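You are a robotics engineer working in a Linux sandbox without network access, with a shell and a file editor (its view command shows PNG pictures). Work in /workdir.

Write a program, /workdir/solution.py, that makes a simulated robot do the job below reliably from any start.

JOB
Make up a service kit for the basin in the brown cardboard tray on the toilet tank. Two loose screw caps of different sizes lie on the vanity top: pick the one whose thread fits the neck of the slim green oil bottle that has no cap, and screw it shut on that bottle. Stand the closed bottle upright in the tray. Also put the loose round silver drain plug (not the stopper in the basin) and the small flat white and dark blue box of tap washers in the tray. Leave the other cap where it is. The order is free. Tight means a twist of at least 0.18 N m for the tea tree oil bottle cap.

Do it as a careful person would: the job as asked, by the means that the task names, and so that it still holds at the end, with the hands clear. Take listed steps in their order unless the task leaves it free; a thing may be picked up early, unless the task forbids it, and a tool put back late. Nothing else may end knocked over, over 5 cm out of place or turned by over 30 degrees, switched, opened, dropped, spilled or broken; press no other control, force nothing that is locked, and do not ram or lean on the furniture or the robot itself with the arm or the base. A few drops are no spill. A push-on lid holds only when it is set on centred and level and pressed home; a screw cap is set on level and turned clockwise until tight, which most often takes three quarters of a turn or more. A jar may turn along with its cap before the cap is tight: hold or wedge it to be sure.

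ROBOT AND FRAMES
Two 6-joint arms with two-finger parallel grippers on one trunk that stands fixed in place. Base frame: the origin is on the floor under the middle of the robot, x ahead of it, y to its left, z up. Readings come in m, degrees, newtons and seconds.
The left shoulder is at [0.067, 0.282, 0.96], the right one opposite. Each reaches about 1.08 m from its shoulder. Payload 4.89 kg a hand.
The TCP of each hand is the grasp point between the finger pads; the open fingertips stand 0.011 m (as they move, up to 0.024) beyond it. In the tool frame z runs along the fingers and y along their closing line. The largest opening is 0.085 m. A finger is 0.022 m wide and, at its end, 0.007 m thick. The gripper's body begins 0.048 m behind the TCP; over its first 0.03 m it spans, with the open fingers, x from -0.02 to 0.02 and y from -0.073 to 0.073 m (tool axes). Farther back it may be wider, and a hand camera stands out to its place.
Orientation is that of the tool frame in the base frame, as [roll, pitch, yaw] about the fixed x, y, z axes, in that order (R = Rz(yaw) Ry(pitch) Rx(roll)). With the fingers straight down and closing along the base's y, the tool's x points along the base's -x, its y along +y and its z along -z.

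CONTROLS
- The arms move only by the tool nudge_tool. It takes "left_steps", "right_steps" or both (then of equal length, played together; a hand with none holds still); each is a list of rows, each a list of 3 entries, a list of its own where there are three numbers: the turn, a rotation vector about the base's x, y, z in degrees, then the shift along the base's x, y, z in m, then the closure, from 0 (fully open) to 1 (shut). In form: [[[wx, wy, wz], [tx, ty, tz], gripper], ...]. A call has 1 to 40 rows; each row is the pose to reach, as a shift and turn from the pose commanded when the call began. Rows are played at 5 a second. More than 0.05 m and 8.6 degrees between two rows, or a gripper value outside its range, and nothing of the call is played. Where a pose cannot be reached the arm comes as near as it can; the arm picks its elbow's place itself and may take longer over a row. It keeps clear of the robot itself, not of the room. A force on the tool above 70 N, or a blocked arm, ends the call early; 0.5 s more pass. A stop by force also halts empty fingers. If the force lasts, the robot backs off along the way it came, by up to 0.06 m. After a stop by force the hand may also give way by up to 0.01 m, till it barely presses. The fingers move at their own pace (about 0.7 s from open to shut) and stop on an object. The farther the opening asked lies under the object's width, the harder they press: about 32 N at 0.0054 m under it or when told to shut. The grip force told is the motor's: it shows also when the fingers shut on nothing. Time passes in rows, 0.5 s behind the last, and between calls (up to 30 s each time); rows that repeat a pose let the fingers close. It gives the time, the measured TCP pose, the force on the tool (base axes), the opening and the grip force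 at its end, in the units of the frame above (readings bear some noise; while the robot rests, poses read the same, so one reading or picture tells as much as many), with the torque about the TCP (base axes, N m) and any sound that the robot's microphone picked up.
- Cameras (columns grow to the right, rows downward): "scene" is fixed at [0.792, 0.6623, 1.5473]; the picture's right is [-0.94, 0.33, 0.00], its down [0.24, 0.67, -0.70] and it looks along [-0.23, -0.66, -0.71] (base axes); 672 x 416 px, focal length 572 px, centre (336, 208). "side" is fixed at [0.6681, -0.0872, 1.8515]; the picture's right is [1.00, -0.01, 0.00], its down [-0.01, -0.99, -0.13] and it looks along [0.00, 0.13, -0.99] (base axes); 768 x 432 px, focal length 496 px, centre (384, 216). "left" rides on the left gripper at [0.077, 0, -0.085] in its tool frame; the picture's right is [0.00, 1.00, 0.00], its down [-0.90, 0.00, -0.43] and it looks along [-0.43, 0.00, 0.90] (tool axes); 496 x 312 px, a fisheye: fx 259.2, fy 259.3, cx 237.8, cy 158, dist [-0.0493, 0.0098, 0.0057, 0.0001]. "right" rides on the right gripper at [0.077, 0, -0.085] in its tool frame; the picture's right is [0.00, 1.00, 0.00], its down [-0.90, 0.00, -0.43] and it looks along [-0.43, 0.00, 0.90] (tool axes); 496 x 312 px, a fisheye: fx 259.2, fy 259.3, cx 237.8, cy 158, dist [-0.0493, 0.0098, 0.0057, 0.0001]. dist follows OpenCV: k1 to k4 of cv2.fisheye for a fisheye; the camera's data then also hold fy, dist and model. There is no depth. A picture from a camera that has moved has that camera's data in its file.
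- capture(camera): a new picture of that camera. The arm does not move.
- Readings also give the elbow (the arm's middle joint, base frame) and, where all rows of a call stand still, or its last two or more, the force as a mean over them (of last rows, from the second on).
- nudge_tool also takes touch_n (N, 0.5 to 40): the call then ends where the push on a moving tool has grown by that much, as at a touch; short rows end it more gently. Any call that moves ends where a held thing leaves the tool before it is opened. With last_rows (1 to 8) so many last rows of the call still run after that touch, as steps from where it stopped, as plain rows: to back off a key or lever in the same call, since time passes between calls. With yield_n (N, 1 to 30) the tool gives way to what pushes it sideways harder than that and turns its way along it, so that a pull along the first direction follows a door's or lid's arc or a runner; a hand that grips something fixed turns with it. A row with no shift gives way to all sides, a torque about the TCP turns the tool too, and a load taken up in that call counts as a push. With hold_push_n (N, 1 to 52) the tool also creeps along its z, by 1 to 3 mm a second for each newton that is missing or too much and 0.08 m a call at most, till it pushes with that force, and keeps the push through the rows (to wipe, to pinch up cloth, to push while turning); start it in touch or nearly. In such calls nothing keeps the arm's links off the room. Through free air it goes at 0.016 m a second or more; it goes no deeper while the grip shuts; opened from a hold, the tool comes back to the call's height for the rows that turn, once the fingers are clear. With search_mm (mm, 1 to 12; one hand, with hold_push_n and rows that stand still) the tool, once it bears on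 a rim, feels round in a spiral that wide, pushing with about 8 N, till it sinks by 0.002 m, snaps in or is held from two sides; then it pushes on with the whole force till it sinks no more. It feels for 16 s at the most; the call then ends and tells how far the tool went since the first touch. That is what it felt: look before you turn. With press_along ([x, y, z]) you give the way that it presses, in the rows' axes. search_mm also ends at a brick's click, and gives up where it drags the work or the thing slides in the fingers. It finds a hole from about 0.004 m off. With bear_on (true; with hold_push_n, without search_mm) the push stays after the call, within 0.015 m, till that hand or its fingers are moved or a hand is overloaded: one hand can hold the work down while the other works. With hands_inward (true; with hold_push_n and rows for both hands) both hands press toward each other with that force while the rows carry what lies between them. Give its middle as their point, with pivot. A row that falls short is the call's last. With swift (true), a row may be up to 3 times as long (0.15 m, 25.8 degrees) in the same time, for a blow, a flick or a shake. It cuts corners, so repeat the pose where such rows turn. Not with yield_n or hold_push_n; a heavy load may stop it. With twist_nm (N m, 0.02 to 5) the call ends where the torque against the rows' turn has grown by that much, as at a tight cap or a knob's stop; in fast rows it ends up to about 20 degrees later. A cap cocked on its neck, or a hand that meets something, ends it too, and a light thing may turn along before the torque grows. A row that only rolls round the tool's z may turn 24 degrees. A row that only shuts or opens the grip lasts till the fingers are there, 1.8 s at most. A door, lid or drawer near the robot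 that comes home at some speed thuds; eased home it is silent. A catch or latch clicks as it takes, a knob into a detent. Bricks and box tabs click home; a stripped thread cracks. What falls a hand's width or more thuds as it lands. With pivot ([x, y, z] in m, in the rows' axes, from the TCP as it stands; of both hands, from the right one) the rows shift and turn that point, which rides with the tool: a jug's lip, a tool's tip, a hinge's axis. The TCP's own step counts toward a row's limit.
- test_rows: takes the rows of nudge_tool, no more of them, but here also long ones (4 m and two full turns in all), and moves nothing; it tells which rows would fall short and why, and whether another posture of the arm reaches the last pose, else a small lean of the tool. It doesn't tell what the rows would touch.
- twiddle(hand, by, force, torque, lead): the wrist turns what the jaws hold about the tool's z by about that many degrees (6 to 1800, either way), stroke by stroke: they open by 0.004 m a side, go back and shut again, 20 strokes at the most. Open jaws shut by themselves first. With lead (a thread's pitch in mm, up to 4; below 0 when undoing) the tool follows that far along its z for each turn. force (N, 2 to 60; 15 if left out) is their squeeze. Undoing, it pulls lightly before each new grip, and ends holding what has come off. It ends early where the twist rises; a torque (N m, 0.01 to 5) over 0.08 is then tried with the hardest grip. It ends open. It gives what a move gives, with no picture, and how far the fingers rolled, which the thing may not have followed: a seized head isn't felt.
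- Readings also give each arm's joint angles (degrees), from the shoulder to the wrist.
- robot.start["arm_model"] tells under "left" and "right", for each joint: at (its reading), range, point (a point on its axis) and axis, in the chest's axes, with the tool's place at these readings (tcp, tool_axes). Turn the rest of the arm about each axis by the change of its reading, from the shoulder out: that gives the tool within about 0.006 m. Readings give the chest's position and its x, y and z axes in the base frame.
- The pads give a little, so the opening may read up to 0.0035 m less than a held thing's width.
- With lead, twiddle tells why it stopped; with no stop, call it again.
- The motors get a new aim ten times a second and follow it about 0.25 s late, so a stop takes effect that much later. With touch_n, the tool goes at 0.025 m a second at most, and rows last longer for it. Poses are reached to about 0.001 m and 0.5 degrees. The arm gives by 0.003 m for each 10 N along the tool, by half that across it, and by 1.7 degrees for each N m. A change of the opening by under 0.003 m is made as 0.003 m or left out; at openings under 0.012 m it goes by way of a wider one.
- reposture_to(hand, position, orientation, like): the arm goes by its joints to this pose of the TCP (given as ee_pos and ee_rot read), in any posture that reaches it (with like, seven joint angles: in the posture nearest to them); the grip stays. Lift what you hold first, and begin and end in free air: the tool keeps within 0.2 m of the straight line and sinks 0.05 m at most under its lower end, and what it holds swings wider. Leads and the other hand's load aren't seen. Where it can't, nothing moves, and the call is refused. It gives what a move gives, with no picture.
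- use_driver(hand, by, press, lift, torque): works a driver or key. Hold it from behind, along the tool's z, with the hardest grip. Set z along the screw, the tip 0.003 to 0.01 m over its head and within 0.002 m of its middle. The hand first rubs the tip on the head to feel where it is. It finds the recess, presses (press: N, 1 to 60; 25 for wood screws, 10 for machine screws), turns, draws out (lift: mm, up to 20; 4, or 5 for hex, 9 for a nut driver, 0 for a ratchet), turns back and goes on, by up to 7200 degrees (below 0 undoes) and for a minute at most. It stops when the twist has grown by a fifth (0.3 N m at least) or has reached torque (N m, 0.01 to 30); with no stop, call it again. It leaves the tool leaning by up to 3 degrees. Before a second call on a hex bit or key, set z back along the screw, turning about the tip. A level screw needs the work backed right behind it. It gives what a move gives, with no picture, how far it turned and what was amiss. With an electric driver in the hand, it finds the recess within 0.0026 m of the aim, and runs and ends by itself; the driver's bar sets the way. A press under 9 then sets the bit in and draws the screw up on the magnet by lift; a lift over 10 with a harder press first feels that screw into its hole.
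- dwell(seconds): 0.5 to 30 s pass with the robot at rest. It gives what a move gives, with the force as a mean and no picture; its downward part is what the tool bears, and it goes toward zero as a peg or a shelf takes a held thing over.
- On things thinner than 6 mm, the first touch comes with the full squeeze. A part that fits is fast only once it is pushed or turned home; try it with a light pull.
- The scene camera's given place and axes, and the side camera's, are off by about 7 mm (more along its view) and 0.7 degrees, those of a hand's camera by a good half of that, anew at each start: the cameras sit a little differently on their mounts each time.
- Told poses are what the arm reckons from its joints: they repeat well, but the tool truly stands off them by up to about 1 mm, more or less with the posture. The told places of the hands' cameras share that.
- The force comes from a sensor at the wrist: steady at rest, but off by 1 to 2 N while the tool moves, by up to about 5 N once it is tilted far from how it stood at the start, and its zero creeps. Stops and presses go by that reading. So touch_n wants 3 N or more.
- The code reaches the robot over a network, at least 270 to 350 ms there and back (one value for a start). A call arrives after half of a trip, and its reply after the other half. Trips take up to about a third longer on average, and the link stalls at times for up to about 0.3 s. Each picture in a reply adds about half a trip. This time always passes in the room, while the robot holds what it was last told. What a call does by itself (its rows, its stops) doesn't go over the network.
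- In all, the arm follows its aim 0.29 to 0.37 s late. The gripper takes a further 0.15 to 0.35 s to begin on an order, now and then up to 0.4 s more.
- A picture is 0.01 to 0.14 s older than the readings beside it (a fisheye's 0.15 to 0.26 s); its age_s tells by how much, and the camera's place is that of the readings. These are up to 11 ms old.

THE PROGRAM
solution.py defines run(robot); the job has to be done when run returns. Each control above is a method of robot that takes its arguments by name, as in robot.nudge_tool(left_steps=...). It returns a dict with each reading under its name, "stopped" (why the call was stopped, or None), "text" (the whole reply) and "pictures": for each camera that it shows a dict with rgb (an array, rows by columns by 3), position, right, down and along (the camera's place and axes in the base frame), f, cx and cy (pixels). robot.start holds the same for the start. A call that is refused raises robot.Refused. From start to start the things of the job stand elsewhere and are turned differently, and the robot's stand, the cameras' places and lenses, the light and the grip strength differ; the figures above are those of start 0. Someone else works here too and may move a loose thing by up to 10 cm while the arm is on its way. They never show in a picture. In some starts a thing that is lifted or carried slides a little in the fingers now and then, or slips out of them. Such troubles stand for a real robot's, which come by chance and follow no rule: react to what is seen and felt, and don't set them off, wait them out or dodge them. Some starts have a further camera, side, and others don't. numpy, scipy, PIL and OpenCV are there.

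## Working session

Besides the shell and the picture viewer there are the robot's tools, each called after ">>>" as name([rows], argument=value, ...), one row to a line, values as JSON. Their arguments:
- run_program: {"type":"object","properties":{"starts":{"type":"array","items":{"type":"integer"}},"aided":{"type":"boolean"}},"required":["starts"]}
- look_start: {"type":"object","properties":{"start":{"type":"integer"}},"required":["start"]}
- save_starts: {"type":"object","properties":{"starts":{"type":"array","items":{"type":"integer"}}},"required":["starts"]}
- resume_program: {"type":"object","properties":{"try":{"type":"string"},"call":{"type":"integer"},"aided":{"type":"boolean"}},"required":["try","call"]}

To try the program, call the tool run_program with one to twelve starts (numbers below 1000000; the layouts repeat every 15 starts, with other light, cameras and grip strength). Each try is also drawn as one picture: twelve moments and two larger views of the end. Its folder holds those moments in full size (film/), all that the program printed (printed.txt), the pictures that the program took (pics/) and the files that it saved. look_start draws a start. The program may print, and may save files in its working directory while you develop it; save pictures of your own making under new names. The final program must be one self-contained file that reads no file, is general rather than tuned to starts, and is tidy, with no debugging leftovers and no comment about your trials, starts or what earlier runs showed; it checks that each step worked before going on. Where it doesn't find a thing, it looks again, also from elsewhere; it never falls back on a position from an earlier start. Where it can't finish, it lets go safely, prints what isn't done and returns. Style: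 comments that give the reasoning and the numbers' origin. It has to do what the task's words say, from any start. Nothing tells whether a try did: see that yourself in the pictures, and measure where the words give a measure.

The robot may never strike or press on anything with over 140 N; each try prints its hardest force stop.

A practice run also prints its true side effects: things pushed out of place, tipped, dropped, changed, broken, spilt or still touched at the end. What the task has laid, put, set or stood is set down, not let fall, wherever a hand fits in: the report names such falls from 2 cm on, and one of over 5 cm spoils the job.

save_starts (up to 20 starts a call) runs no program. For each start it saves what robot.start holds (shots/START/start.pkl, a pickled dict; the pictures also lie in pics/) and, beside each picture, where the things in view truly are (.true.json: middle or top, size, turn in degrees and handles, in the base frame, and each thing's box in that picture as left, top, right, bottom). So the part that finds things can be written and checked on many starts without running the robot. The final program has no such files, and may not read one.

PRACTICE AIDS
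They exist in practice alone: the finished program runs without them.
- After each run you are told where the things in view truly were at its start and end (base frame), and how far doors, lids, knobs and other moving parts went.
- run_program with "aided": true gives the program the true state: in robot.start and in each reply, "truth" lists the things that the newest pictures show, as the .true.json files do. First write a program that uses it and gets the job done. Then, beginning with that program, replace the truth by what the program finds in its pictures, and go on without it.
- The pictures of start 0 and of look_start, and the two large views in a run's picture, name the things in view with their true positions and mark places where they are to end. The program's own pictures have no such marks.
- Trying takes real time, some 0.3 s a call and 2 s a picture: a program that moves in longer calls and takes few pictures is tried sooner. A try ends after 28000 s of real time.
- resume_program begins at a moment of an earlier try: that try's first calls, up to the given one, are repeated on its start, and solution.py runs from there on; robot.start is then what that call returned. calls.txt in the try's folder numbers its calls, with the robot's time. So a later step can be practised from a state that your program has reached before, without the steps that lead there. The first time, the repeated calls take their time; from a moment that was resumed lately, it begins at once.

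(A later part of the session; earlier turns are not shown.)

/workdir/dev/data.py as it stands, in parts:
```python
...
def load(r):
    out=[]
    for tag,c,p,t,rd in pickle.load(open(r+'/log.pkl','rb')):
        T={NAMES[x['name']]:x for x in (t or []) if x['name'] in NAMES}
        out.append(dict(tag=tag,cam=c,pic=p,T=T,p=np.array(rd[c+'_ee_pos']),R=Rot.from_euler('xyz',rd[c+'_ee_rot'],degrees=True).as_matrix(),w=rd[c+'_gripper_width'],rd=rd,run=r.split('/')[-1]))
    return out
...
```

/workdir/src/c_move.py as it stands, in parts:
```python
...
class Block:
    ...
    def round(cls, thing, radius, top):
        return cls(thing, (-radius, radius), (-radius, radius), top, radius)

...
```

```bash
cd /workdir; sed -n 1,420p src/d_job.py
```

```text
# ------------------------------------------------------------------------------------------------
# The job
# ------------------------------------------------------------------------------------------------

STANDOFF = 0.045            # brings the open fingers clear of the thing
LIFT = 0.030                # clears all that lies about; things are carried low so that a fall does no harm
TRIES = 7
REST = {'left': np.array([0.50, 0.47, 1.05]), 'right': np.array([0.52, -0.20, 1.05])}
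STAND = (0.18, 0.12)        # on the vanity: both hands reach it, and it is far from the edges
# Along the tray the plug, the bottle and the box lie 0.03 apart, with the bottle nearer the robot for reach.
SLOTS = {'plug': (0.0, -0.088), 'closed bottle': (-0.02, -0.008), 'box': (0.0, 0.078)}
STROKE = 150                # the wrist rolls 175 to either side; this leaves some for the last tightening
TIGHT = 0.26                # N m: 0.18 is asked, the reading is noisy by 0.02, and the hold slips near 0.4
TIGHT_ENOUGH = 0.21         # where the fingers slip before that


class Job:
    """What is known of the room, and the steps of the job."""

    def __init__(self, robot):
        readings = dict(robot.start)
        self.robot = robot
        self.left, self.right = Hand(robot, readings, 'left'), Hand(robot, readings, 'right')
        self.vanity = self.basket = self.tray = None
        self.things = {}                # by name, the things that rest where they were last seen
        self.loose = ['bottle', 'box', 'plug', 'wide cap', 'cap']       # all that is to be looked for
        self.delivered = set()          # set down in the tray by hand

    # ---- The room ----

    def obstacles(self, hand, *but):
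        """The furniture by its measured offsets, the other hand, and the loose things."""
        blocks = [
            Block(self.basket, (-0.011, 0.2), (-0.125, 0.10), 0.90),        # its side leans out over its foot
            Block(self.basket, (0.000, 0.2), (-0.115, 0.10), 1.04),         # the bottles in it
            Block(self.vanity, (0.365, 0.6), (0.23, 0.8), 0.96),            # soap and tap
            Block(self.vanity, (0.585, 1.0), (-1.0, 1.0), 2.0),             # wall
            Block(self.vanity, (0.078, 0.532), (0.172, 0.72), TOP + 0.004, 0.227),      # basin
            OtherHand(self.left if hand is self.right else self.right)]
        if self.tray:
            blocks += [Block(self.tray, TRAY_HALF[0] * np.array([-1, 1]), TRAY_HALF[1] * np.array([-1, 1]), TRAY_RIM,
                             hollow=True),
                       Block(self.tray, (-0.08, 0.1), (-0.4, -0.195), 0.85)]            # jug
        return blocks + [Block.of(thing) for name, thing in self.things.items() if name not in but]

    def on_vanity(self, thing):
        """On the flat of the top, which leaves out the stopper in the basin."""
        x, y, _ = self.vanity.local(thing.at)
        return 0 < x < BASKET_FOOT and y > 0 and np.hypot((x - 0.305) / 0.21, (y - 0.445) / 0.26) > 1

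    def in_tray(self, thing):
        return (np.abs(self.tray.local(thing.at)[:2]) < TRAY_HALF).all()

    def vanity_places(self, near):
        """Places on the vanity, at least 0.05 from its edges, nearest first."""
        places = [self.vanity.world((x, y, 0)) for x in np.arange(0.06, 0.35, 0.02) for y in np.arange(0.06, 0.23, 0.02)]
        return sorted(places, key=lambda place: np.linalg.norm(place - near))

    def tray_places(self, name):
        """The thing's own slot, and then the rest of the tray, in case that is taken."""
        grid = [(x, y) for x in (-0.03, -0.015, 0.0, 0.015) for y in np.arange(-0.11, 0.111, 0.02)]
        return [self.tray.world((*xy, 0))
                for xy in sorted([SLOTS[name], *grid], key=lambda xy: np.hypot(*np.subtract(xy, SLOTS[name])))]

    # ---- Getting about ----

    def shape(self, hand):
        """The hand and what it holds, as points in the tool's frame."""
        held = [hand.grasp.to_tool(outline(hand.grasp.name))] if hand.grasp else []
        return np.concatenate([hand_points(hand.width)] + held)

    def routes(self, hand, tcp, tool):
        """Ways there that keep clear of everything, lowest first; only their ends may be tight."""
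        points = self.shape(hand)
        obstacles = self.obstacles(hand) + [Block(self.vanity, (0, 0.6), (0, 1.0), TOP)]
        ends = [(hand.tcp, hand.tool), (tcp, tool)]
        room_at_ends = clearances(points, ends, obstacles)
        if room_at_ends[1] < 0.002 or not hand.may_reach(tcp, tool):
            return
        # Between the vanity and the tray the way leads round the basket's front corner.
        corners = [[(0.31, 0.02), (0.35, -0.11)], [(0.25, 0.0), (0.30, -0.16)]]
        detours = [[]] + [corner[::1 if tcp[1] < hand.tcp[1] else -1] for corner in corners]
        for wanted, rise, detour, drop in itertools.product((0.02, 0.008), (0, 0.02, 0.05, 0.09, 0.14, 0.2), detours, (0, 1)):
            height = max(hand.tcp[2], tcp[2]) + rise
            level = [hand.tcp, *(self.vanity.world((*xy, 0)) for xy in detour)] + [tcp] * drop
            poses = hand.glide([(x, y, height) for x, y, _ in level] + [tcp], tool)
            places = np.array([place for place, _ in poses])
            needed = np.min([room + 0.2 * np.linalg.norm(places - place, axis=1)
                             for room, (place, _) in zip(room_at_ends, ends)], 0)
            if (all(hand.may_reach(*pose) for pose in poses[2:])
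                    and (clearances(points, poses, obstacles) > np.minimum(needed, wanted) - 0.002).all()):
                yield poses

    def get_to(self, hand, tcp, tool, next_poses=()):
        """Go there if the arm can, and can go on through the next poses; otherwise stay and return false."""
        for poses in itertools.islice(self.routes(hand, tcp, tool), 2):
            if hand.can_follow(poses + list(next_poses)):
                hand.follow(poses)
                return True
        return False

    def travel(self, hand, tcp, tool):
        if not self.get_to(hand, tcp, tool):
            raise Setback(f'the {hand.side} hand has no free way')

    def rest(self, hand):
        tcp = REST[hand.side]
        if np.linalg.norm(hand.tcp - tcp) > 0.01 and not self.get_to(hand, tcp, DOWN):
            hand.feel(np.r_[hand.tcp[:2], tcp[2]], 15)
            hand.unwind(tcp)

    def room_for(self, hand, grasp, thing, obstacles):
        """The clearance of the open hand on its way to or from the thing, and of the thing if it is being put."""
        tcp, tool = grasp.on(thing)
        points = hand_points(JAWS[thing.name][0])
        if not hand.may_reach(tcp, tool) or (points @ tool[2]).min() + tcp[2] < thing.at[2] - 0.002:
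            return -1.0
        room = clearances(points, [(tcp - back * tool[:, 2], tool) for back in (0, STANDOFF / 2, STANDOFF)], obstacles)
        if hand.grasp:
            # What is put down has to leave room for the fingers of later picks, too.
            room = np.r_[room, clearances(grasp.to_tool(outline(thing.name)), [(tcp, tool)], obstacles) / 2]
        return room.min()

    def roomy(self, hand, options, obstacles):
        """The (grasp, thing) options that have room: first those with plenty, in the given order, then the tighter."""
        tight = []
        for option in options:
            room = self.room_for(hand, *option, obstacles)
            if room > 0.010:
                yield option
            elif room > 0.002:
                tight.append((room, option))
        enough = max((room for room, _ in tight), default=0) - 0.0015
        yield from (option for _, option in sorted(tight, key=lambda entry: -min(entry[0], enough)))

    def approach(self, hand, options, obstacles):
        """Go to just before the first option that has room and is in reach, and return it."""
        for grasp, thing in itertools.islice(self.roomy(hand, options, obstacles), 25):
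            tcp, tool = grasp.on(thing)
            if self.get_to(hand, tcp + LIFT * Z if hand.grasp else tcp - STANDOFF * tool[:, 2], tool, [(tcp, tool)]):
                return grasp, thing
        raise Setback(f'there is no room for the {hand.side} hand')

    def can_take(self, hand, thing, ways, *ignored):
        return any(self.roomy(hand, [(way, thing) for way in ways(thing)], self.obstacles(hand, thing.name, *ignored)))

    # ---- Finding ----

    def calibrate(self, hand):
        """Find the camera's true place, with the white basin or top behind the fingers."""
        for x, y, yaw in [(0.47, 0.25, 25), (0.47, 0.15, 45), (0.47, 0.30, 0), (0.45, 0.10, 20)]:
            if hand.mount is None:
                hand.opening = 0.04
                hand.move(np.array([x, y, 1.05]), hand_turn(yaw), 0.03)
                hand.mount = mount_error(hand.look())
        if hand.mount is None:
            raise Setback(f'the {hand.side} camera does not see its fingers')
        hand.set_jaws(FULL_OPENING)

    def get_bearings(self):
        """Find the vanity, the basket and the tray. At the hands' resting height the way is free of all three."""
        for hand, other in [(self.left, self.right), (self.right, self.left)]:
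            if hand.mount is None:
                other.move(REST[other.side], DOWN, 0.03)
                self.calibrate(hand)
        for x, y in [(0.47, 0.15), (0.42, 0.08), (0.50, 0.22)]:
            if not self.vanity:
                self.right.move(np.array([x, y, 1.05]), DOWN, 0.03)
                self.vanity = spot(self.right.look(), ['vanity'], np.array([x - 0.08, y - 0.05, TOP]), 0.14)
        if not self.vanity:
            raise Setback('the vanity is not to be seen')
        self.basket = Thing('basket', self.vanity.world((BASKET_FOOT, 0.075, 0)), self.vanity.yaw)
        for x, y in [(0.34, -0.30), (0.30, -0.22), (0.30, -0.38)]:
            if not self.tray:
                self.travel(self.right, self.vanity.world((x, y, 0.20)), DOWN)
                self.tray = spot(self.right.look(), ['tray'], self.vanity.world((x + 0.12, y, TRAY_FLOOR - TOP)), 0.12)
        if not self.tray:
            raise Setback('the tray is not to be seen')

    def sight(self, view, name, around, radius, others=()):
        """Look for a thing round a point of the vanity or the tray, but not where one of the others is."""
        supported = self.on_vanity if around[2] > TRAY_RIM else self.in_tray
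        known = self.things.get(name)
        thing = spot(view, [kind for kind in PATTERNS if Thing(kind, Z).name == name], around, radius,
                     lambda thing: supported(thing) and all(Block.of(other).distance(thing.at) > 0 for other in others),
                     known if known and known.at[2] == around[2] else None)
        if thing and name == 'box':
            # Its gap to the basket decides how it can be taken, and is truest when both come from one picture.
            basket, quality, visible = refine(view, self.basket)
            if quality > 0.6 and visible > 0.6:
                self.basket = basket
        return right_way_round(view, thing, known) if thing and name == 'cap' else thing

    def take_stock(self, view, around, radius):
        """Note all the things that the view shows round a point, and return their names."""
        seen = {}
        for name in self.loose:
            if name in self.delivered and around[2] > TRAY_RIM:
                continue
            thing = self.sight(view, name, around, radius, list(seen.values()))
            if thing:
                known = self.things.get(name)
                # From afar a cap looks the same whichever way up: what was seen close by still holds.
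                unmoved = name == 'cap' and known and np.linalg.norm(known.at - thing.at) < 0.006
                seen[name] = known if unmoved else thing
        self.things.update(seen)
        return set(seen)

    def tray_views(self):
        return [(self.tray.world((x, y, z)), hand_turn(yaw), self.tray.at, 0.15)
                for x, y, z, yaw in [(-0.115, 0, 0.25, 0), (-0.10, -0.06, 0.23, 25), (-0.10, 0.05, 0.23, -25)]]

    def find(self, name):
        """Look from one place after another till the thing is seen; it may have been moved or dropped."""
        views = [(self.vanity.world((x, y, z)), hand_turn(yaw), self.vanity.world((*middle, 0)), 0.22)
                 for x, y, z, yaw, middle in [(0.12, 0.06, 0.24, 10, (0.21, 0.15)), (0.24, 0.06, 0.20, 0, (0.22, 0.15)),
                                              (0.08, 0.12, 0.19, 50, (0.15, 0.15)), (0.06, 0.24, 0.24, 60, (0.12, 0.36))]]
        if name == 'box':
            views[:2] = views[1::-1]            # it lies at the back
        first = 0 if name in self.delivered else 2
        views[first:first] = self.tray_views()
        hand = self.right
        self.rest(self.left)
        hand.opening = FULL_OPENING
        for tcp, tool, around, radius in views:
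            if self.get_to(hand, tcp, tool) and name in self.take_stock(hand.look(), around, radius):
                return self.things[name]
        raise Setback(f'the {name} is not to be seen')

    # ---- Picking and putting ----

    def take(self, hand, name, ways):
        """Close the fingers on a thing. `ways` gives the grasps for the place where it is."""
        opening, width, grip = JAWS[name]
        hand.set_jaws(opening)
        for _ in range(6):
            aimed = self.things[name]
            grasp, _ = self.approach(hand, [(way, aimed) for way in ways(aimed)], self.obstacles(hand, name))
            # The thing may have been moved meanwhile, so go on only when a close look agrees with the aim.
            view = hand.look()
            thing = self.sight(view, name, aimed.at, 0.12, [self.things[n] for n in self.things if n != name])
            if not thing:
                del self.things[name]
                raise Setback(f'the {name} is not where it was')
            self.things[name] = thing
            if len(PATTERNS[thing.kind].yaws) == 1:
                thing = replace(thing, yaw=aimed.yaw)
            if (thing.kind == aimed.kind and np.linalg.norm(thing.at - aimed.at) < 0.005
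                    and abs(wrap(thing.yaw - aimed.yaw)) < 4
                    and self.room_for(hand, grasp, thing, self.obstacles(hand, name)) > 0.001):
                break
        else:
            raise Setback(f'the {name} does not keep still')

        tcp, tool = grasp.on(thing)
        hand.move(tcp - 0.8 * STANDOFF * tool[:, 2], tool)
        trouble = 'the fingers met something' if hand.feel(tcp, 5) and np.linalg.norm(hand.tcp - tcp) > 0.003 else None
        if not trouble:
            still, quality, _ = refine(hand.look(), thing)
            if quality < 0.3 or np.linalg.norm(still.at - thing.at) > 0.004:
                trouble = 'it has moved'
        if not trouble:
            hand.set_jaws(grip)
            if abs(hand.width - self.width_of(grasp)) > 0.003:
                trouble = 'the grip has the wrong width'
        if trouble:
            self.release(hand, name)
            raise Setback(f'the {name} was not taken: {trouble}')
        hand.grasp = grasp

    @staticmethod
    def width_of(grasp):
        by_its_body = grasp.name.endswith('bottle') and (-grasp.foot @ grasp.axes)[2] < 0.13
        return JAWS['bottle' if by_its_body else grasp.name][1]

    def release(self, hand, name):
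        hand.grasp = None
        hand.set_jaws(JAWS[name][0])
        hand.move(hand.tcp - STANDOFF * hand.tool[:, 2])

    def lift(self, hand):
        del self.things[hand.grasp.name]
        self.delivered.discard(hand.grasp.name)
        hand.move(hand.tcp + LIFT * Z, step=0.01)

    def put(self, hand, goals, keep_free=()):
        """Bring the held thing to the first of the goals that has room."""
        _, goal = self.approach(hand, ((hand.grasp, goal) for goal in goals), self.obstacles(hand) + list(keep_free))
        self.set_down(hand, goal)

    def set_down(self, hand, goal):
        """Lower the held thing by touch onto the goal below it, let go, and see that it is there."""
        name, into_tray = goal.name, goal.at[2] < TRAY_RIM
        view = hand.look()
        if into_tray:
            tray = spot(view, ['tray'], self.tray.at, 0.10, expected=self.tray)
            if tray and np.linalg.norm(tray.at - self.tray.at) > 0.008:
                self.tray = tray
                raise Setback('the tray has been moved')
        if name.endswith('bottle'):
            # It topples from 9 degrees on, so see how it hangs: it may have slid or swung in the fingers.
            down = -hand.grasp.axes[:, 2]
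            slides = (0, 0.008) if self.width_of(hand.grasp) < 0.025 else (0, 0.012, 0.024)
            guesses = [np.array([s * down[0], s * down[2], tilt]) for s in slides for tilt in (0, 8, -8)]
            seen, quality = grasp_seen(view, hand.grasp, guesses, [0.004, 0.004, 3])
            if quality > 0.35:
                hand.grasp = seen
            tcp, tool = hand.grasp.on(goal)
            hand.move(np.r_[tcp[:2], max(hand.tcp[2], tcp[2] + 0.008)], tool)
        tcp, _ = hand.grasp.on(goal)
        hand.feel(tcp - 0.03 * Z, 4)
        if hand.tcp[2] > tcp[2] + 0.003:
            # It has met the support early, by one edge: a firmer push lays it flat before the fingers open.
            hand.feel(tcp - 0.003 * Z, 10)
        if into_tray and hand.tcp[2] > tcp[2] + 0.022:
            hand.move(hand.tcp + STANDOFF * Z)
            raise Setback(f'the {name} has met something above the floor of the tray')
        self.things[name] = goal
        if into_tray:
            self.delivered.add(name)
        self.release(hand, name)
        thing = self.sight(hand.look(), name, goal.at, 0.06, [self.things[n] for n in self.things if n != name])
        if not thing:
            raise Setback(f'the {name} is not where it was put')
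        self.things[name] = thing
        if thing.upright != goal.upright:
            raise Setback(f'the {name} has toppled')

    def keep_free(self, *names):
        """The room round these things that a hand will need for taking them."""
        return [Block.round(self.things[name], 0.065, 1.1) for name in names if name in self.things]

    def put_aside(self, hand, near):
        """Set the held thing down on the vanity, out of the way of the bottle and its cap."""
        grasp, yaw = hand.grasp, lean_and_yaw(hand.tool)[1]
        self.put(hand, (grasp.thing_at(grasp.kind, place, yaw + more) for place in self.vanity_places(near)
                        for more in (0, 45, -45, 90, -90, 135, -135, 180)), self.keep_free('bottle', 'cap'))

    def let_go(self):
        """Put down whatever the hands hold, on the vanity, and bring them to rest."""
        for hand in (self.right, self.left):
            for _ in range(3):
                try:
                    if hand.grasp and hand.grasp.name in self.things:
                        self.release(hand, hand.grasp.name)
                    elif hand.grasp:
                        self.put_aside(hand, hand.tcp)
                    if self.vanity:
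                        self.rest(hand)
                    break
                except (Setback, self.robot.Refused) as why:
                    print(f'While letting go: {why}.')

    def persist(self, step, *args):
        """Do a step; after a setback free both hands and begin it again. True once it has worked."""
        for _ in range(TRIES):
            try:
                step(*args)
                return True
            except (Setback, self.robot.Refused) as why:
                print(f'Setback: {why}.')
                self.let_go()
        return False

    # ---- The bottle and its cap ----

    def stand_bottle(self, name):
        """Take the lying bottle, and tip it up about its foot just above the vanity.

        Its neck points at the basket meanwhile: should it slip, it falls along the free top and not over an edge.
        """
        hand = self.right

        def ways(bottle):
            """The grasps that leave all of the hand above the bottle's foot once that stands."""
            return [way for way in grasps(bottle, 0, (10, 25, 45))
                    if not bottle.upright and min((HAND_BODY - way.foot) @ way.axes[:, 2]) > 0.015]

        self.take(hand, name, ways)
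        self.lift(hand)
        obstacles = self.obstacles(hand)
        goals = (Thing(name, place, self.vanity.yaw + yaw) for place in self.vanity_places(self.vanity.world((*STAND, 0)))
                 for yaw in (0, 20, -20))
        for grasp, goal in self.roomy(hand, ((hand.grasp, goal) for goal in goals), obstacles + self.keep_free('cap')):
            poses = [grasp.holding(goal.at + (0.012 + BOTTLE_RADIUS * np.sin(np.radians(tilt))) * Z,
                                   turn(Z, goal.yaw) @ turn(Y, tilt)) for tilt in np.linspace(65, 0, 11)]
            if clearances(self.shape(hand), poses, obstacles).min() > 0.005 and self.get_to(hand, *poses[0], poses):
                hand.follow(poses)
                return self.set_down(hand, goal)
        raise Setback('there is no room to stand the bottle up')

    def holds(self, bottle):
        """The left hand's holds on the bottle, if it stands where the right hand can get at both it and the cap."""
        cap_is_free = all(block.distance(bottle.at) > 0 for block in self.keep_free('cap'))
        return side_grasps(bottle) if bottle.upright and cap_is_free and self.right.may_reach(bottle.at + 0.21 * Z, DOWN) else []

    def hold_bottle(self):
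        """Stand the bottle on the vanity and hold it from the side, which keeps its neck at a known height."""
        if not (self.things.get('bottle') or self.find('bottle')).upright:
            self.stand_bottle('bottle')
        self.rest(self.right)
        if not self.can_take(self.left, self.things['bottle'], self.holds):
            self.take(self.left, 'bottle', lambda bottle: side_grasps(bottle) if bottle.upright else [])
            self.lift(self.left)
            self.put_aside(self.left, self.vanity.world((*STAND, 0)))
        self.take(self.left, 'bottle', self.holds)

    def ready_cap(self):
        """See to it that the cap stands on its open end, where the right hand can take it from straight above."""
        hand = self.right
        for _ in range(4):
            cap = self.things.get('cap') or self.find('cap')
            if self.can_take(hand, cap, self.cap_grasps, 'bottle'):
                return
            self.take(hand, 'cap', lambda cap: grasps(cap, hand.facing(cap.at), (35, -35)))
            self.lift(hand)
            hand.grasp = quarter_turned(hand.grasp)
            self.put_aside(hand, self.vanity.world((0.08, 0.06, 0)))
```

```bash
cd /workdir; sed -n 421,900p src/d_job.py
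```

```text
        raise Setback('the cap will not stand')

    def cap_grasps(self, cap):
        return grasps(cap, self.right.facing(cap.at), [0]) if cap.upright else []

    def seat_cap(self):
        """Set the held cap over the neck, till it rests on the thread."""
        hand, left = self.right, self.left
        bottle = self.things['bottle']
        tool = hand_turn(hand.facing(bottle.at) + STROKE)
        for _ in range(3):
            # From a little aside the camera sees both the cap and, against the white top, the neck.
            over = bottle.at + (BOTTLE_LENGTH + hand.grasp.foot[2] + 0.02) * Z
            self.travel(hand, over + 0.045 * tool[:, 1], tool)
            view = hand.look()
            seen, quality = grasp_seen(view, hand.grasp, [0 * Z], [0.0002, 0.003, 0.1])
            if quality < 0.4 or not 0.024 < seen.foot[2] < 0.037:
                raise Setback('the cap has slid in the fingers')
            view.hide_fingers(left.tcp, left.tool, left.width)
            measured, quality, _ = refine(view, bottle)
            if quality > 0.35 and np.linalg.norm(measured.at - bottle.at) < 0.006:
                bottle = measured
            on_rim = bottle.at + BOTTLE_LENGTH * Z - tool @ seen.foot
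            for height in (0.012, 0.007):                       # the second, short move ends more exactly
                hand.move(on_rim + height * Z, tool)
            hand.feel(on_rim - (CAP_SEAT + 0.005) * Z, 4)
            seated = max(hand.tcp[2], on_rim[2]) - CAP_SEAT + 0.004
            if hand.tcp[2] > seated:
                hand.play([(0 * Z, 0 * Z)] * 2, hold_push_n=8, search_mm=6)
            if hand.tcp[2] < seated:
                return
            hand.move(np.r_[hand.tcp[:2], over[2]])
        raise Setback('the cap does not go onto the neck')

    def twist(self):
        """The torque with which the cap resists being screwed down, as the mean of three readings."""
        torques = []
        for _ in range(3):
            self.right.readings.update(self.robot.dwell(seconds=0.5))
            torques.append(self.right.reading('wrist_torque')[2])
        return np.mean(torques)

    def regrip_cap(self, roll):
        hand = self.right
        grasp, hand.grasp = hand.grasp, None
        hand.set_jaws(0.032)
        hand.roll_to(roll, 20)
        hand.grasp = grasp
        hand.set_jaws(0.0)

    def screw_cap(self):
        """Turn the seated cap clockwise under a light push until it is tight."""
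        hand, zero = self.right, self.twist()
        for stroke in range(3):
            if stroke:
                self.regrip_cap(STROKE)
            if hand.roll_to(-STROKE + 10, hold_push_n=5, twist_nm=0.15):
                if stroke == 0 and hand.roll > 0:
                    break                       # it resists within half a turn, so it is cocked
                # The stop comes late and springs back: go on in small steps, reading the twist at rest.
                twists = [self.twist() - zero]
                while twists[-1] < TIGHT and len(twists) < 10:
                    hand.roll_to(hand.roll - 3)
                    twists.append(self.twist() - zero)
                if max(twists) > TIGHT_ENOUGH:
                    return
                break
        self.take_cap_off()
        raise Setback('the cap did not come tight')

    def take_cap_off(self):
        """Undo the cap until a light pull lifts it; if it never does, leave it on the neck."""
        hand = self.right
        for _ in range(4):
            hand.roll_to(STROKE + 10)
            if not hand.feel(hand.tcp + 0.03 * Z, 6):
                return
            self.regrip_cap(-STROKE + 10)
        self.release(hand, 'cap')

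    def close_bottle(self):
        self.ready_cap()
        self.hold_bottle()
        self.take(self.right, 'cap', self.cap_grasps)
        self.lift(self.right)
        self.seat_cap()
        self.screw_cap()
        bottle = replace(self.things.pop('bottle'), kind='closed bottle')
        self.things['closed bottle'] = bottle = replace(bottle, at=np.r_[self.right.tcp[:2], TOP])
        self.loose = ['closed bottle', 'box', 'plug', 'wide cap']
        self.right.grasp = Grasp.of(bottle, self.right.tcp, self.right.tool)

    # ---- The kit ----

    def draw_box_clear(self):
        """Where the fingers have no room round the box, draw it onto the free top with a fingertip on its lid."""
        hand, box = self.right, self.things['box']
        obstacles = self.obstacles(hand, 'box')
        shifts = [0.04 * turn(Z, angle)[0] for angle in range(0, 360, 30)]
        shifts = [shift for shift in shifts if 0.04 < self.vanity.local(box.at + shift)[1] < 0.13]
        shift = max(shifts, default=0 * Z, key=lambda shift: clearances(
            outline('box'), [(box.at + shift, turn(Z, box.yaw))], obstacles)[0])
        hand.set_jaws(0.0)
        for yaw, pitch in itertools.product((0, 45, -45, 90), (-25, -35)):
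            tool = hand_turn(yaw, pitch)
            tcp = box.at + BOX_HEIGHT * Z - fingertip(0.0) * tool[:, 2]
            if self.get_to(hand, tcp + 0.025 * Z, tool, [(tcp, tool)]):
                if hand.feel(tcp - 0.005 * Z, 4):
                    hand.play([(0 * Z, share * shift) for share in np.linspace(0, 1, 11)], hold_push_n=6,
                              press_along=[0, 0, -1])
                hand.move(hand.tcp + STANDOFF * Z)
                self.find('box')
                return

    def deliver(self, name):
        """Bring a thing to its place in the tray, unless it is seen to be there."""
        hand = self.right

        def ways(thing):
            return grasps(thing, hand.facing(thing.at), (0, 18, -18, 28, -28)) if thing.upright else []

        if self.left.grasp:
            self.release(self.left, 'bottle')
        if not hand.grasp:
            thing = self.find(name)
            if name in self.delivered and thing.upright and self.in_tray(thing):
                return
            if not thing.upright:
                self.stand_bottle(name)
            if name == 'box' and not self.in_tray(thing) and not self.can_take(hand, thing, ways):
                self.draw_box_clear()
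            self.take(hand, name, ways)
        self.lift(hand)
        if name == 'box':
            goals = (Thing(name, place, self.tray.yaw + yaw) for place in self.tray_places(name) for yaw in (0, 180, 90, -90))
        else:
            goals = (hand.grasp.thing_at(name, place, yaw) for place in self.tray_places(name)
                     for yaw in (0, 30, -30, 90, -90, 150, -150))
        self.put(hand, goals)


def run(robot):
    job = Job(robot)
    if not job.persist(job.get_bearings):
        print('Not done: nothing was moved, since the vanity or the tray could not be made out.')
        return
    for name in ('plug', 'box'):
        job.persist(job.deliver, name)
    closed = job.persist(job.close_bottle)
    if closed:
        job.persist(job.deliver, 'closed bottle')
    # One more look at each: a later set-down may have disturbed it, or made room for another try.
    kit = [name for name in SLOTS if name in job.loose and job.persist(job.deliver, name)]
    job.let_go()
    if not closed:
        print('Not done: the cap is not tight on the bottle.')
    for name in SLOTS:
        print(f'The {name} is in the tray.' if name in kit else f'Not done: the {name} is not in the tray.')
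```

```bash
cd /workdir; ls dev runs; cat dev/kin.py dev/t_plan.py dev/tail.py dev/o.sh; diff <(sed -n '/The bottle and its cap/,/def ready_cap/p' src_v1/d_job.py) /dev/null | head -90
```

```text
dev:
aided1.py
base.py
core.py
data.py
exp1.py
exp2.py
exp3.py
hist.py
kin.py
m_left.png
m_right.png
m_scene.png
m_side.png
mont.py
mounts.pkl
mounts2.pkl
multi.py
o.sh
ov.py
showlog.py
t_cal.py
t_cal2.py
t_end.py
t_fing.py
t_hand.py
t_mount.py
t_plan.py
t_plug.py
t_room.py
t_see.py
t_shape.py
t_show.py
t_stand.py
tail.py
truth.py
v.png

runs:
002_start0
003_start0
004_start0
005_start0
006_start0
006_start10
006_start2
006_start3
007_start1
007_start11
007_start13
007_start2
007_start4
007_start5
007_start7
007_start8
008_start7
009_start7
010_start7
011_start7
012_start7
013_start0
014_start0
015_start0
016_start0
017_start13
017_start4
017_start7
018_start10
018_start4
018_start7
019_start7
020_start10
020_start4
import numpy as np,pickle
from scipy.spatial.transform import Rotation as Rot
from base import *
class Arm:
    def __init__(s,start,h):
        m=start['arm_model'][h]; J=[0,1,3,4,5,6]
        s.at=np.array(m['at'])[J]; s.rng=np.array(m['range'])[J]
        s.pt=np.array(m['point'])[J]+start['chest position']; s.ax=np.array(m['axis'])[J]; s.ax/=np.linalg.norm(s.ax,axis=1)[:,None]
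        s.tcp=np.array(m['tcp'])+start['chest position']; s.R=np.array(m['tool_axes']).T
    def fk(s,q):
        R=np.eye(3); t=np.zeros(3); P=[];A=[]
        for p,a,d in zip(s.pt,s.ax,np.radians(q-s.at)):
            P.append(R@p+t);A.append(R@a)
            Q=Rot.from_rotvec(a*d).as_matrix(); t=t+R@(p-Q@p); R=R@Q
        return R@s.tcp+t,R@s.R,np.array(P),np.array(A)
    def ik(s,p,R,q):
        q=q.copy()
        for i in range(60):
            p1,R1,P,A=s.fk(q); e=np.r_[p-p1,0.3*Rot.from_matrix(R@R1.T).as_rotvec()]
            if np.linalg.norm(e)<2e-4: break
            J=np.vstack([np.cross(A,p1-P).T,0.3*A.T])
            d=np.degrees(np.linalg.solve(J.T@J+1e-4*np.eye(6),J.T@e)); d*=min(1,15/np.abs(d).max())
            q=np.clip(q+d,s.rng[:,0],s.rng[:,1])
        return q,np.linalg.norm(e)
    def path(s,q,p,R,n=12):
        p0,R0,_,_=s.fk(q); w=Rot.from_matrix(R@R0.T).as_rotvec(); worst=0
        for k in range(1,n+1):
            q,e=s.ik(p0+(p-p0)*k/n,Rot.from_rotvec(w*k/n).as_matrix()@R0,q); worst=max(worst,e)
        return q,worst
if __name__=='__main__':
    np.set_printoptions(precision=3,suppress=True,linewidth=150)
    st=pickle.load(open('/workdir/shots/0/start.pkl','rb'))
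    L=Arm(st,'left'); Rr=Arm(st,'right')
    q0,e=L.path(L.at,np.array([.51,.18,.88]),DOWN); print(q0,e)
    for az in (0,20,40,50,60,70,80):
        q,e=L.path(q0,np.array([.51,.18,.89]),Rz(az)@Ry(90)@DOWN); print(az,q,round(e,4),L.fk(q)[2][2:].round(2).tolist())
    for p in ([.765,.18,.8],[.765,.23,.8],[.765,.28,.8],[.66,.26,.81],[.66,.31,.81]):
      for tilt in (0,15,25,35):
        for yaw in (-90,):
          q,e=Rr.path(Rr.at,np.array(p),Ry(-12)@Rx(tilt)@Rz(yaw)@DOWN); print(p,tilt,yaw,q.round(0),round(e,4))
    for p in ([.875,-.2,.74],[.875,-.07,.74],[.9,-.07,.74],[.875,-.15,.88],[.875,-.15,.97],[.875,-.15,1.03],[.925,-.15,.97]):
        q,e=Rr.path(Rr.at,np.array(p),DOWN); print(p,q.round(0),round(e,4))
import sys,time,pickle; sys.path.insert(0,'/workdir/dev')
exec(''.join(open('/workdir/src/'+f).read() for f in('a_head.py','b_see.py','c_move.py','d_job.py')))
np.set_printoptions(precision=4,suppress=True,linewidth=170)
class R: start=pickle.load(open('/workdir/shots/0/start.pkl','rb'))
j=Job(R); j.vanity=Thing('vanity',np.array([.405,.1,TOP])); j.basket=Thing('basket',j.vanity.world((BASKET_FOOT,.075,0)),-2); j.tray=Thing('tray',np.array([.875,-.2,TRAY_FLOOR]))
def T(k,x,y,yaw=0): return Thing(k,j.vanity.world((x,y,0)),yaw)
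j.things={'bottle':T('lying bottle',.103,.08,180),'cap':T('cap',.075,.05),'wide cap':T('wide cap',.055,.14),'box':T('box',.36,.08),'plug':T('plug',.242,.073)}
if __name__=='__main__':
  for n,h,ps in(('box',j.right,(0,18,-18,28,-28)),('plug',j.right,(0,18,-18)),('bottle',j.left,(10,25,45)),('cap',j.right,[0])):
    t=j.things[n]; t0=time.time(); ob=j.obstacles(h,n)
    for g,_ in itertools.islice(j.roomy(h,[(g,t) for g in grasps(t,h.facing(t.at),ps)],ob),4):
        p,R_=g.on(t); print(n,p,R_[:,2],lean_and_yaw(R_)[1].round(),round(j.room_for(h,g,t,ob),4),g.foot)
    print(time.time()-t0)


# ---- development logger ----
import pickle, sys, time, traceback, io
NAMES = {'tea tree oil bottle': 'bot', 'tea tree oil bottle cap': 'cap', 'plug': 'plug', 'tap washer box': 'box', 'bulb tray': 'tray', 'mouthwash bottle cap': 'wcap'}
class Spy:
    def __init__(s, r):
        s._r = r; s.start = r.start; s.Refused = r.Refused; s.hist = []; s.log = []; s.T = {}; s.rd = dict(r.start); s.n = 0; s.out = open('out.txt', 'w')
        s.upd(r.start, 'start', {}, '')
    def upd(s, x, n, k, tag):
        cur = {NAMES[t['name']]: t for t in x.get('truth', []) if t['name'] in NAMES}; s.T.update(cur)
        lite = {a: v for a, v in x.items() if a not in ('pictures', 'truth')}
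        s.hist.append((n, cur, lite, tag)); s.rd.update(lite); s.rd.pop('pictures', None)
        if n == 'capture':
            c = k['camera']; s.log.append((tag, c, x['pictures'][c], x.get('truth'), dict(s.rd)))
            s.say(f'pic#{len(s.log)-1} {c} {tag}')
        elif n == 'test_rows':
            if 'every row' not in x['text']: s.say('test ' + x['text'][:160])
        elif n == 'nudge_tool':
            h = 'left' if 'left_steps' in k else 'right'; rows = k[h + '_steps']
            s.say(f"{h[0]} {tag} n{len(rows)} {[a for a in k if 'steps' not in a] or ''} p{x[h+'_ee_pos']} r{x[h+'_ee_rot']} w{x[h+'_gripper_width']} F{x[h+'_wrist_force']} Tz{x[h+'_wrist_torque'][2]} j{x[h+'_joint angles'][-1]} {(x['stopped'] or '')[:90]}")
    def say(s, t): s.out.write(f"[{s.n}] {s.rd.get('time_s')} {t}\n"); s.out.flush()
    def __getattr__(s, n):
        def f(**k):
            st = [fr.name for fr in traceback.extract_stack()[:-1]]
            tag = '/'.join(a for a in st[st.index('_run') + 1 if '_run' in st else 0:] if a not in ('persist', 'play', 'follow', 'look', 'run', 'w', '<listcomp>', '<module>', '_run_module_as_main', '_run_code', 'move', 'close_bottle', 'get_bearings', 'pick', 'deliver'))[-30:]
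            s.n += 1; x = getattr(s._r, n)(**k); s.upd(x, n, k, tag); return x
        return f
_run = run
def run(robot):
    spy = Spy(robot); g = globals(); real_print = print
    def p(*a): real_print(f'[{spy.n}]', *a); spy.say('PRINT ' + ' '.join(map(str, a)))
    g['print'] = p
    spot0, seen0, refine0, twist0 = spot, grasp_seen, refine, Job.twist
    key = {'bottle': 'bot', 'closed bottle': 'bot', 'wide cap': 'wcap'}
    def err(t):
        tr = spy.T.get(key.get(t.name, t.name))
        return '' if not tr else f" err{np.round(1000*(t.at-tr.get('centre', tr.get('top')))[:2],1).tolist()}"
    def spot1(view, kinds, *a, **k):
        t = spot0(view, kinds, *a, **k)
        spy.say(f'   spot {kinds[0]}: ' + ('None' if t is None else f'{t.kind} {np.round(t.at,4).tolist()} {t.yaw:.0f} q{np.round(refine0(view,t)[1:],2).tolist()}' + err(t))); return t
    def refine1(view, thing, *a):
        r = refine0(view, thing, *a)
        if sys._getframe(1).f_code.co_name not in ('<genexpr>', 'spot'): spy.say(f'   refine {thing.kind} d{np.round(1000*(r[0].at-thing.at)[:2],1).tolist()} yaw{r[0].yaw:.1f} q{np.round(r[1:],2).tolist()}' + err(r[0]))
        return r
    def seen1(view, grasp, *a):
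        r = seen0(view, grasp, *a); n = r[0]; tr = spy.T.get(key.get(n.name, n.name)); h = SIZES[n.name][2] if n.name != 'closed bottle' else BOTTLE_LENGTH
        e = '' if not tr else f" true mid{np.round(1000*(tr['centre']-view.tcp)@view.tool,1).tolist()} tilt{tr.get('tilt')}"
        spy.say(f"   held {n.name} q{r[1]:.2f} mid{np.round(1000*n.to_tool(h/2*Z),1).tolist()} was{np.round(1000*grasp.to_tool(h/2*Z),1).tolist()} swing{rotation_between(grasp.axes,n.axes)[1]:.1f}" + e); return r
    def twist1(self, *a):
        r = twist0(self, *a); spy.say(f'   twist {r:.3f}'); return r
    g.update(spot=spot1, grasp_seen=seen1, refine=refine1); Job.twist = twist1
    t0 = time.process_time()
    try:
        g.get('experiment', _run)(spy)
    except Exception:
        spy.say(traceback.format_exc()); raise
    finally:
        spy.say(f'cpu {time.process_time()-t0:.0f}')
        pickle.dump(spy.log, open('log.pkl', 'wb')); pickle.dump([h[:3] for h in spy.hist], open('hist.pkl', 'wb'))
#!/bin/bash
# o.sh run from to [pattern]: compact view of a run's log
awk -v a=$2 -v b=$3 '{n=substr($1,2)+0; if(n>=a&&n<=b) print}' /workdir/runs/$1/out.txt | grep -E "${4:-.}" | sed -E 's/^(\[[0-9]+\]) [0-9.]+ +/\1 /; s/[a-z_]*_code\///; s/[a-z_]*_main\///; s/stopped in row ([0-9]+) \([a-z ]+\): /STOP\1 /; s/the force on the tool changed.*/touch/; s/; the comm.*//; s/, /,/g; s/close_bottle\///' | cut -c1-${W:-170}
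1,18d0
<     # ---- The bottle and its cap ----
< 
<     def hold_bottle(self):
<         """Stand the bottle on the vanity, where it leaves the cap free, and hold it from the side."""
<         hand = self.left
<         bottle = self.find(hand, 'bottle')
<         keep_free = self.keep_free('cap')
<         if not (bottle.upright and self.right.may_reach(bottle.at + 0.2 * Z, DOWN) and any(
<                 self.roomy(hand, [(way, bottle) for way in side_grasps(bottle)], self.obstacles(hand, 'bottle') + keep_free))):
<             self.take(hand, 'bottle', lambda thing: side_grasps(thing) if thing.upright
<                       else grasps(thing, 0, (90 - HOLD_PITCH, 25, 45)))
<             self.lift(hand)
<             self.put(hand, (hand.grasp.thing_at('bottle', place, yaw) for yaw in (*HOLD_YAWS[:3], 20, -20, -115)
<                             for place in self.vanity_places(self.vanity.world((*STAND, 0)))[:50]), keep_free)
<         # A new grip on the bottle as it stands freely leaves it truly upright, with its neck at a known height.
<         self.take(hand, 'bottle', side_grasps)
< 
<     def ready_cap(self):
```

View /workdir/start0/pics/000_scene.png

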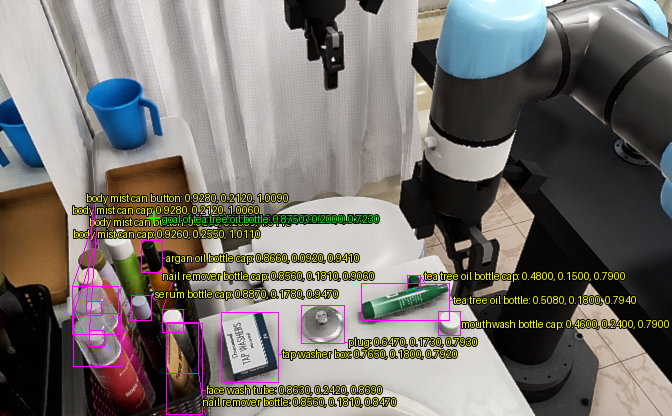

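View /workdir/start0/pics/000_side.png

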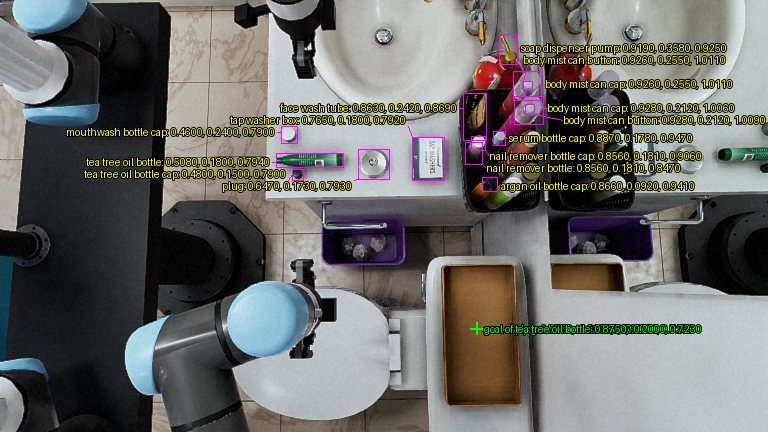

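```bash
cd /workdir; ls shots; python - <<'E'
import pickle,json,glob,numpy as np
st=pickle.load(open('shots/0/start.pkl','rb'))
for h in('left','right'): print(h,st['arm_model'][h]['range'])
for n in range(15):
    T={}
    for f in glob.glob(f'shots/{n}/pics/*.true.json'):
        d=json.load(open(f)); d=d if isinstance(d,list) else d.get('things',d)
        for t in d: T[t['name']]=t
    if n==0: print(T['tea tree oil bottle'])
    g=lambda k:(np.round(T[k].get('centre',T[k].get('top'))[:2],3).tolist(),T[k].get('yaw',T[k].get('turn'))) if k in T else None
    print(n,*[g(k) for k in('tea tree oil bottle','tea tree oil bottle cap','mouthwash bottle cap','plug','tap washer box','bulb tray')])
E
grep -h "test " runs/020_start*/out.txt | sed -E 's/^\[[0-9]+\] [0-9.]+ //' | cut -c1-200 | sed -E 's/[0-9.]+/N/g' | sort | uniq -c | sort -rn | head
```

```text
0
1
10
11
12
13
14
15
16
17
18
19
2
3
4
5
6
7
8
9
left [[-170.0, 170.0], [-95.0, 112.0], [0.0, 0.0], [2.0, 164.0], [-66.0, 273.0], [-170.0, 170.0], [-175.0, 175.0]]
right [[-170.0, 170.0], [-95.0, 112.0], [0.0, 0.0], [2.0, 164.0], [-66.0, 273.0], [-170.0, 170.0], [-175.0, 175.0]]
{'name': 'tea tree oil bottle', 'centre': [0.508, 0.18, 0.794], 'size': [0.028, 0.028, 0.145], 'yaw': -90.0, 'tilt': 90, 'foot_top_z': [0.78, 0.808], 'box': [128, 24, 166, 127]}
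0 ([0.508, 0.18], -90.0) ([0.48, 0.15], -90.0) ([0.46, 0.24], -90.0) ([0.647, 0.173], 110.0) ([0.765, 0.18], -90.0) ([0.875, -0.2], -90.0)
1 ([0.508, 0.18], -90.0) ([0.48, 0.15], -90.0) ([0.46, 0.24], -90.0) ([0.66, 0.242], 125.0) ([0.765, 0.18], -90.0) ([0.875, -0.2], -90.0)
2 ([0.458, 0.13], -90.0) None None ([0.596, 0.092], -34.0) ([0.715, 0.13], -90.0) ([0.825, -0.25], -90.0)
3 ([0.508, 0.18], -90.0) None ([0.46, 0.24], -90.0) ([0.652, 0.206], -93.0) ([0.758, 0.139], -120.0) ([0.875, -0.2], -90.0)
4 ([0.508, 0.13], -90.0) ([0.48, 0.1], -90.0) ([0.46, 0.19], -90.0) ([0.636, 0.107], -164.0) ([0.765, 0.13], -90.0) ([0.875, -0.25], -90.0)
5 ([0.508, 0.18], -90.0) None None ([0.655, 0.236], 111.0) ([0.765, 0.18], -90.0) ([0.875, -0.2], -90.0)
6 ([0.508, 0.18], -90.0) ([0.48, 0.15], -90.0) ([0.46, 0.24], -90.0) ([0.652, 0.215], 174.0) ([0.747, 0.201], -97.0) ([0.875, -0.2], -90.0)
7 ([0.508, 0.18], -90.0) ([0.48, 0.15], -90.0) ([0.46, 0.24], -90.0) ([0.577, 0.253], -75.0) ([0.765, 0.18], -90.0) ([0.875, -0.2], -90.0)
8 ([0.458, 0.18], -90.0) None None ([0.509, 0.26], -84.0) ([0.627, 0.156], -108.0) ([0.825, -0.2], -90.0)
9 ([0.508, 0.18], -90.0) None None ([0.659, 0.161], 158.0) ([0.765, 0.18], -90.0) ([0.875, -0.2], -90.0)
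10 ([0.508, 0.23], -90.0) ([0.48, 0.2], -90.0) ([0.46, 0.29], -90.0) ([0.661, 0.257], -156.0) ([0.765, 0.23], -90.0) ([0.875, -0.15], -90.0)
11 ([0.508, 0.13], -90.0) None None ([0.633, 0.111], 78.0) ([0.765, 0.13], -90.0) ([0.875, -0.25], -90.0)
12 ([0.458, 0.23], -90.0) None None ([0.605, 0.22], -137.0) ([0.715, 0.23], -90.0) ([0.825, -0.15], -90.0)
13 ([0.508, 0.18], -90.0) ([0.48, 0.15], -90.0) ([0.46, 0.24], -90.0) ([0.639, 0.16], -63.0) ([0.748, 0.227], -65.0) ([0.875, -0.2], -90.0)
14 ([0.508, 0.18], -90.0) None None ([0.654, 0.199], 22.0) ([0.765, 0.18], -90.0) ([0.875, -0.2], -90.0)
     52 test right hand would fall short: row N, N, N, N, N (row N: joint N at its end (N is at the shoulder); short by N m and N degrees; another posture of th
     48 test right hand would fall short: row N (row N: the arm would meet the robot's body; short by N m and N degrees; no clear posture reaches the last pose from
     44 test right hand would fall short: row N, N, N, N (row N: joint N at its end (N is at the shoulder); short by N m and N degrees; another posture of the ar
     22 test right hand would fall short: row N, N, N, N (row N: joint N at its end (N is at the shoulder); short by N m and N degrees; no clear posture reaches 
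      4 test right hand would fall short: row N (row N: the arm would meet the robot's body; short by N m and N degrees; another posture of the arm reaches the last
      2 test right hand would fall short: row N, N, N, N, N, N, N (row N: joint N at its end (N is at the shoulder); short by N m and N degrees; another post
      2 test right hand would fall short: row N, N, N, N, N (row N: joint N at its end (N is at the shoulder); short by N m and N degrees; another posture of t
      2 test right hand would fall short: row N, N (row N: the arm would meet the other arm; short by N m and N degrees; no clear posture reaches the last pose from
      2 test right hand would fall short: row N (row N: the arm would meet the robot's body; short by N m and N degrees; no clear posture reaches the last pose from 
      2 test right hand would fall short: row N (row N: the arm would meet the other arm; short by N m and N degrees; no clear posture reaches the last pose from he
```

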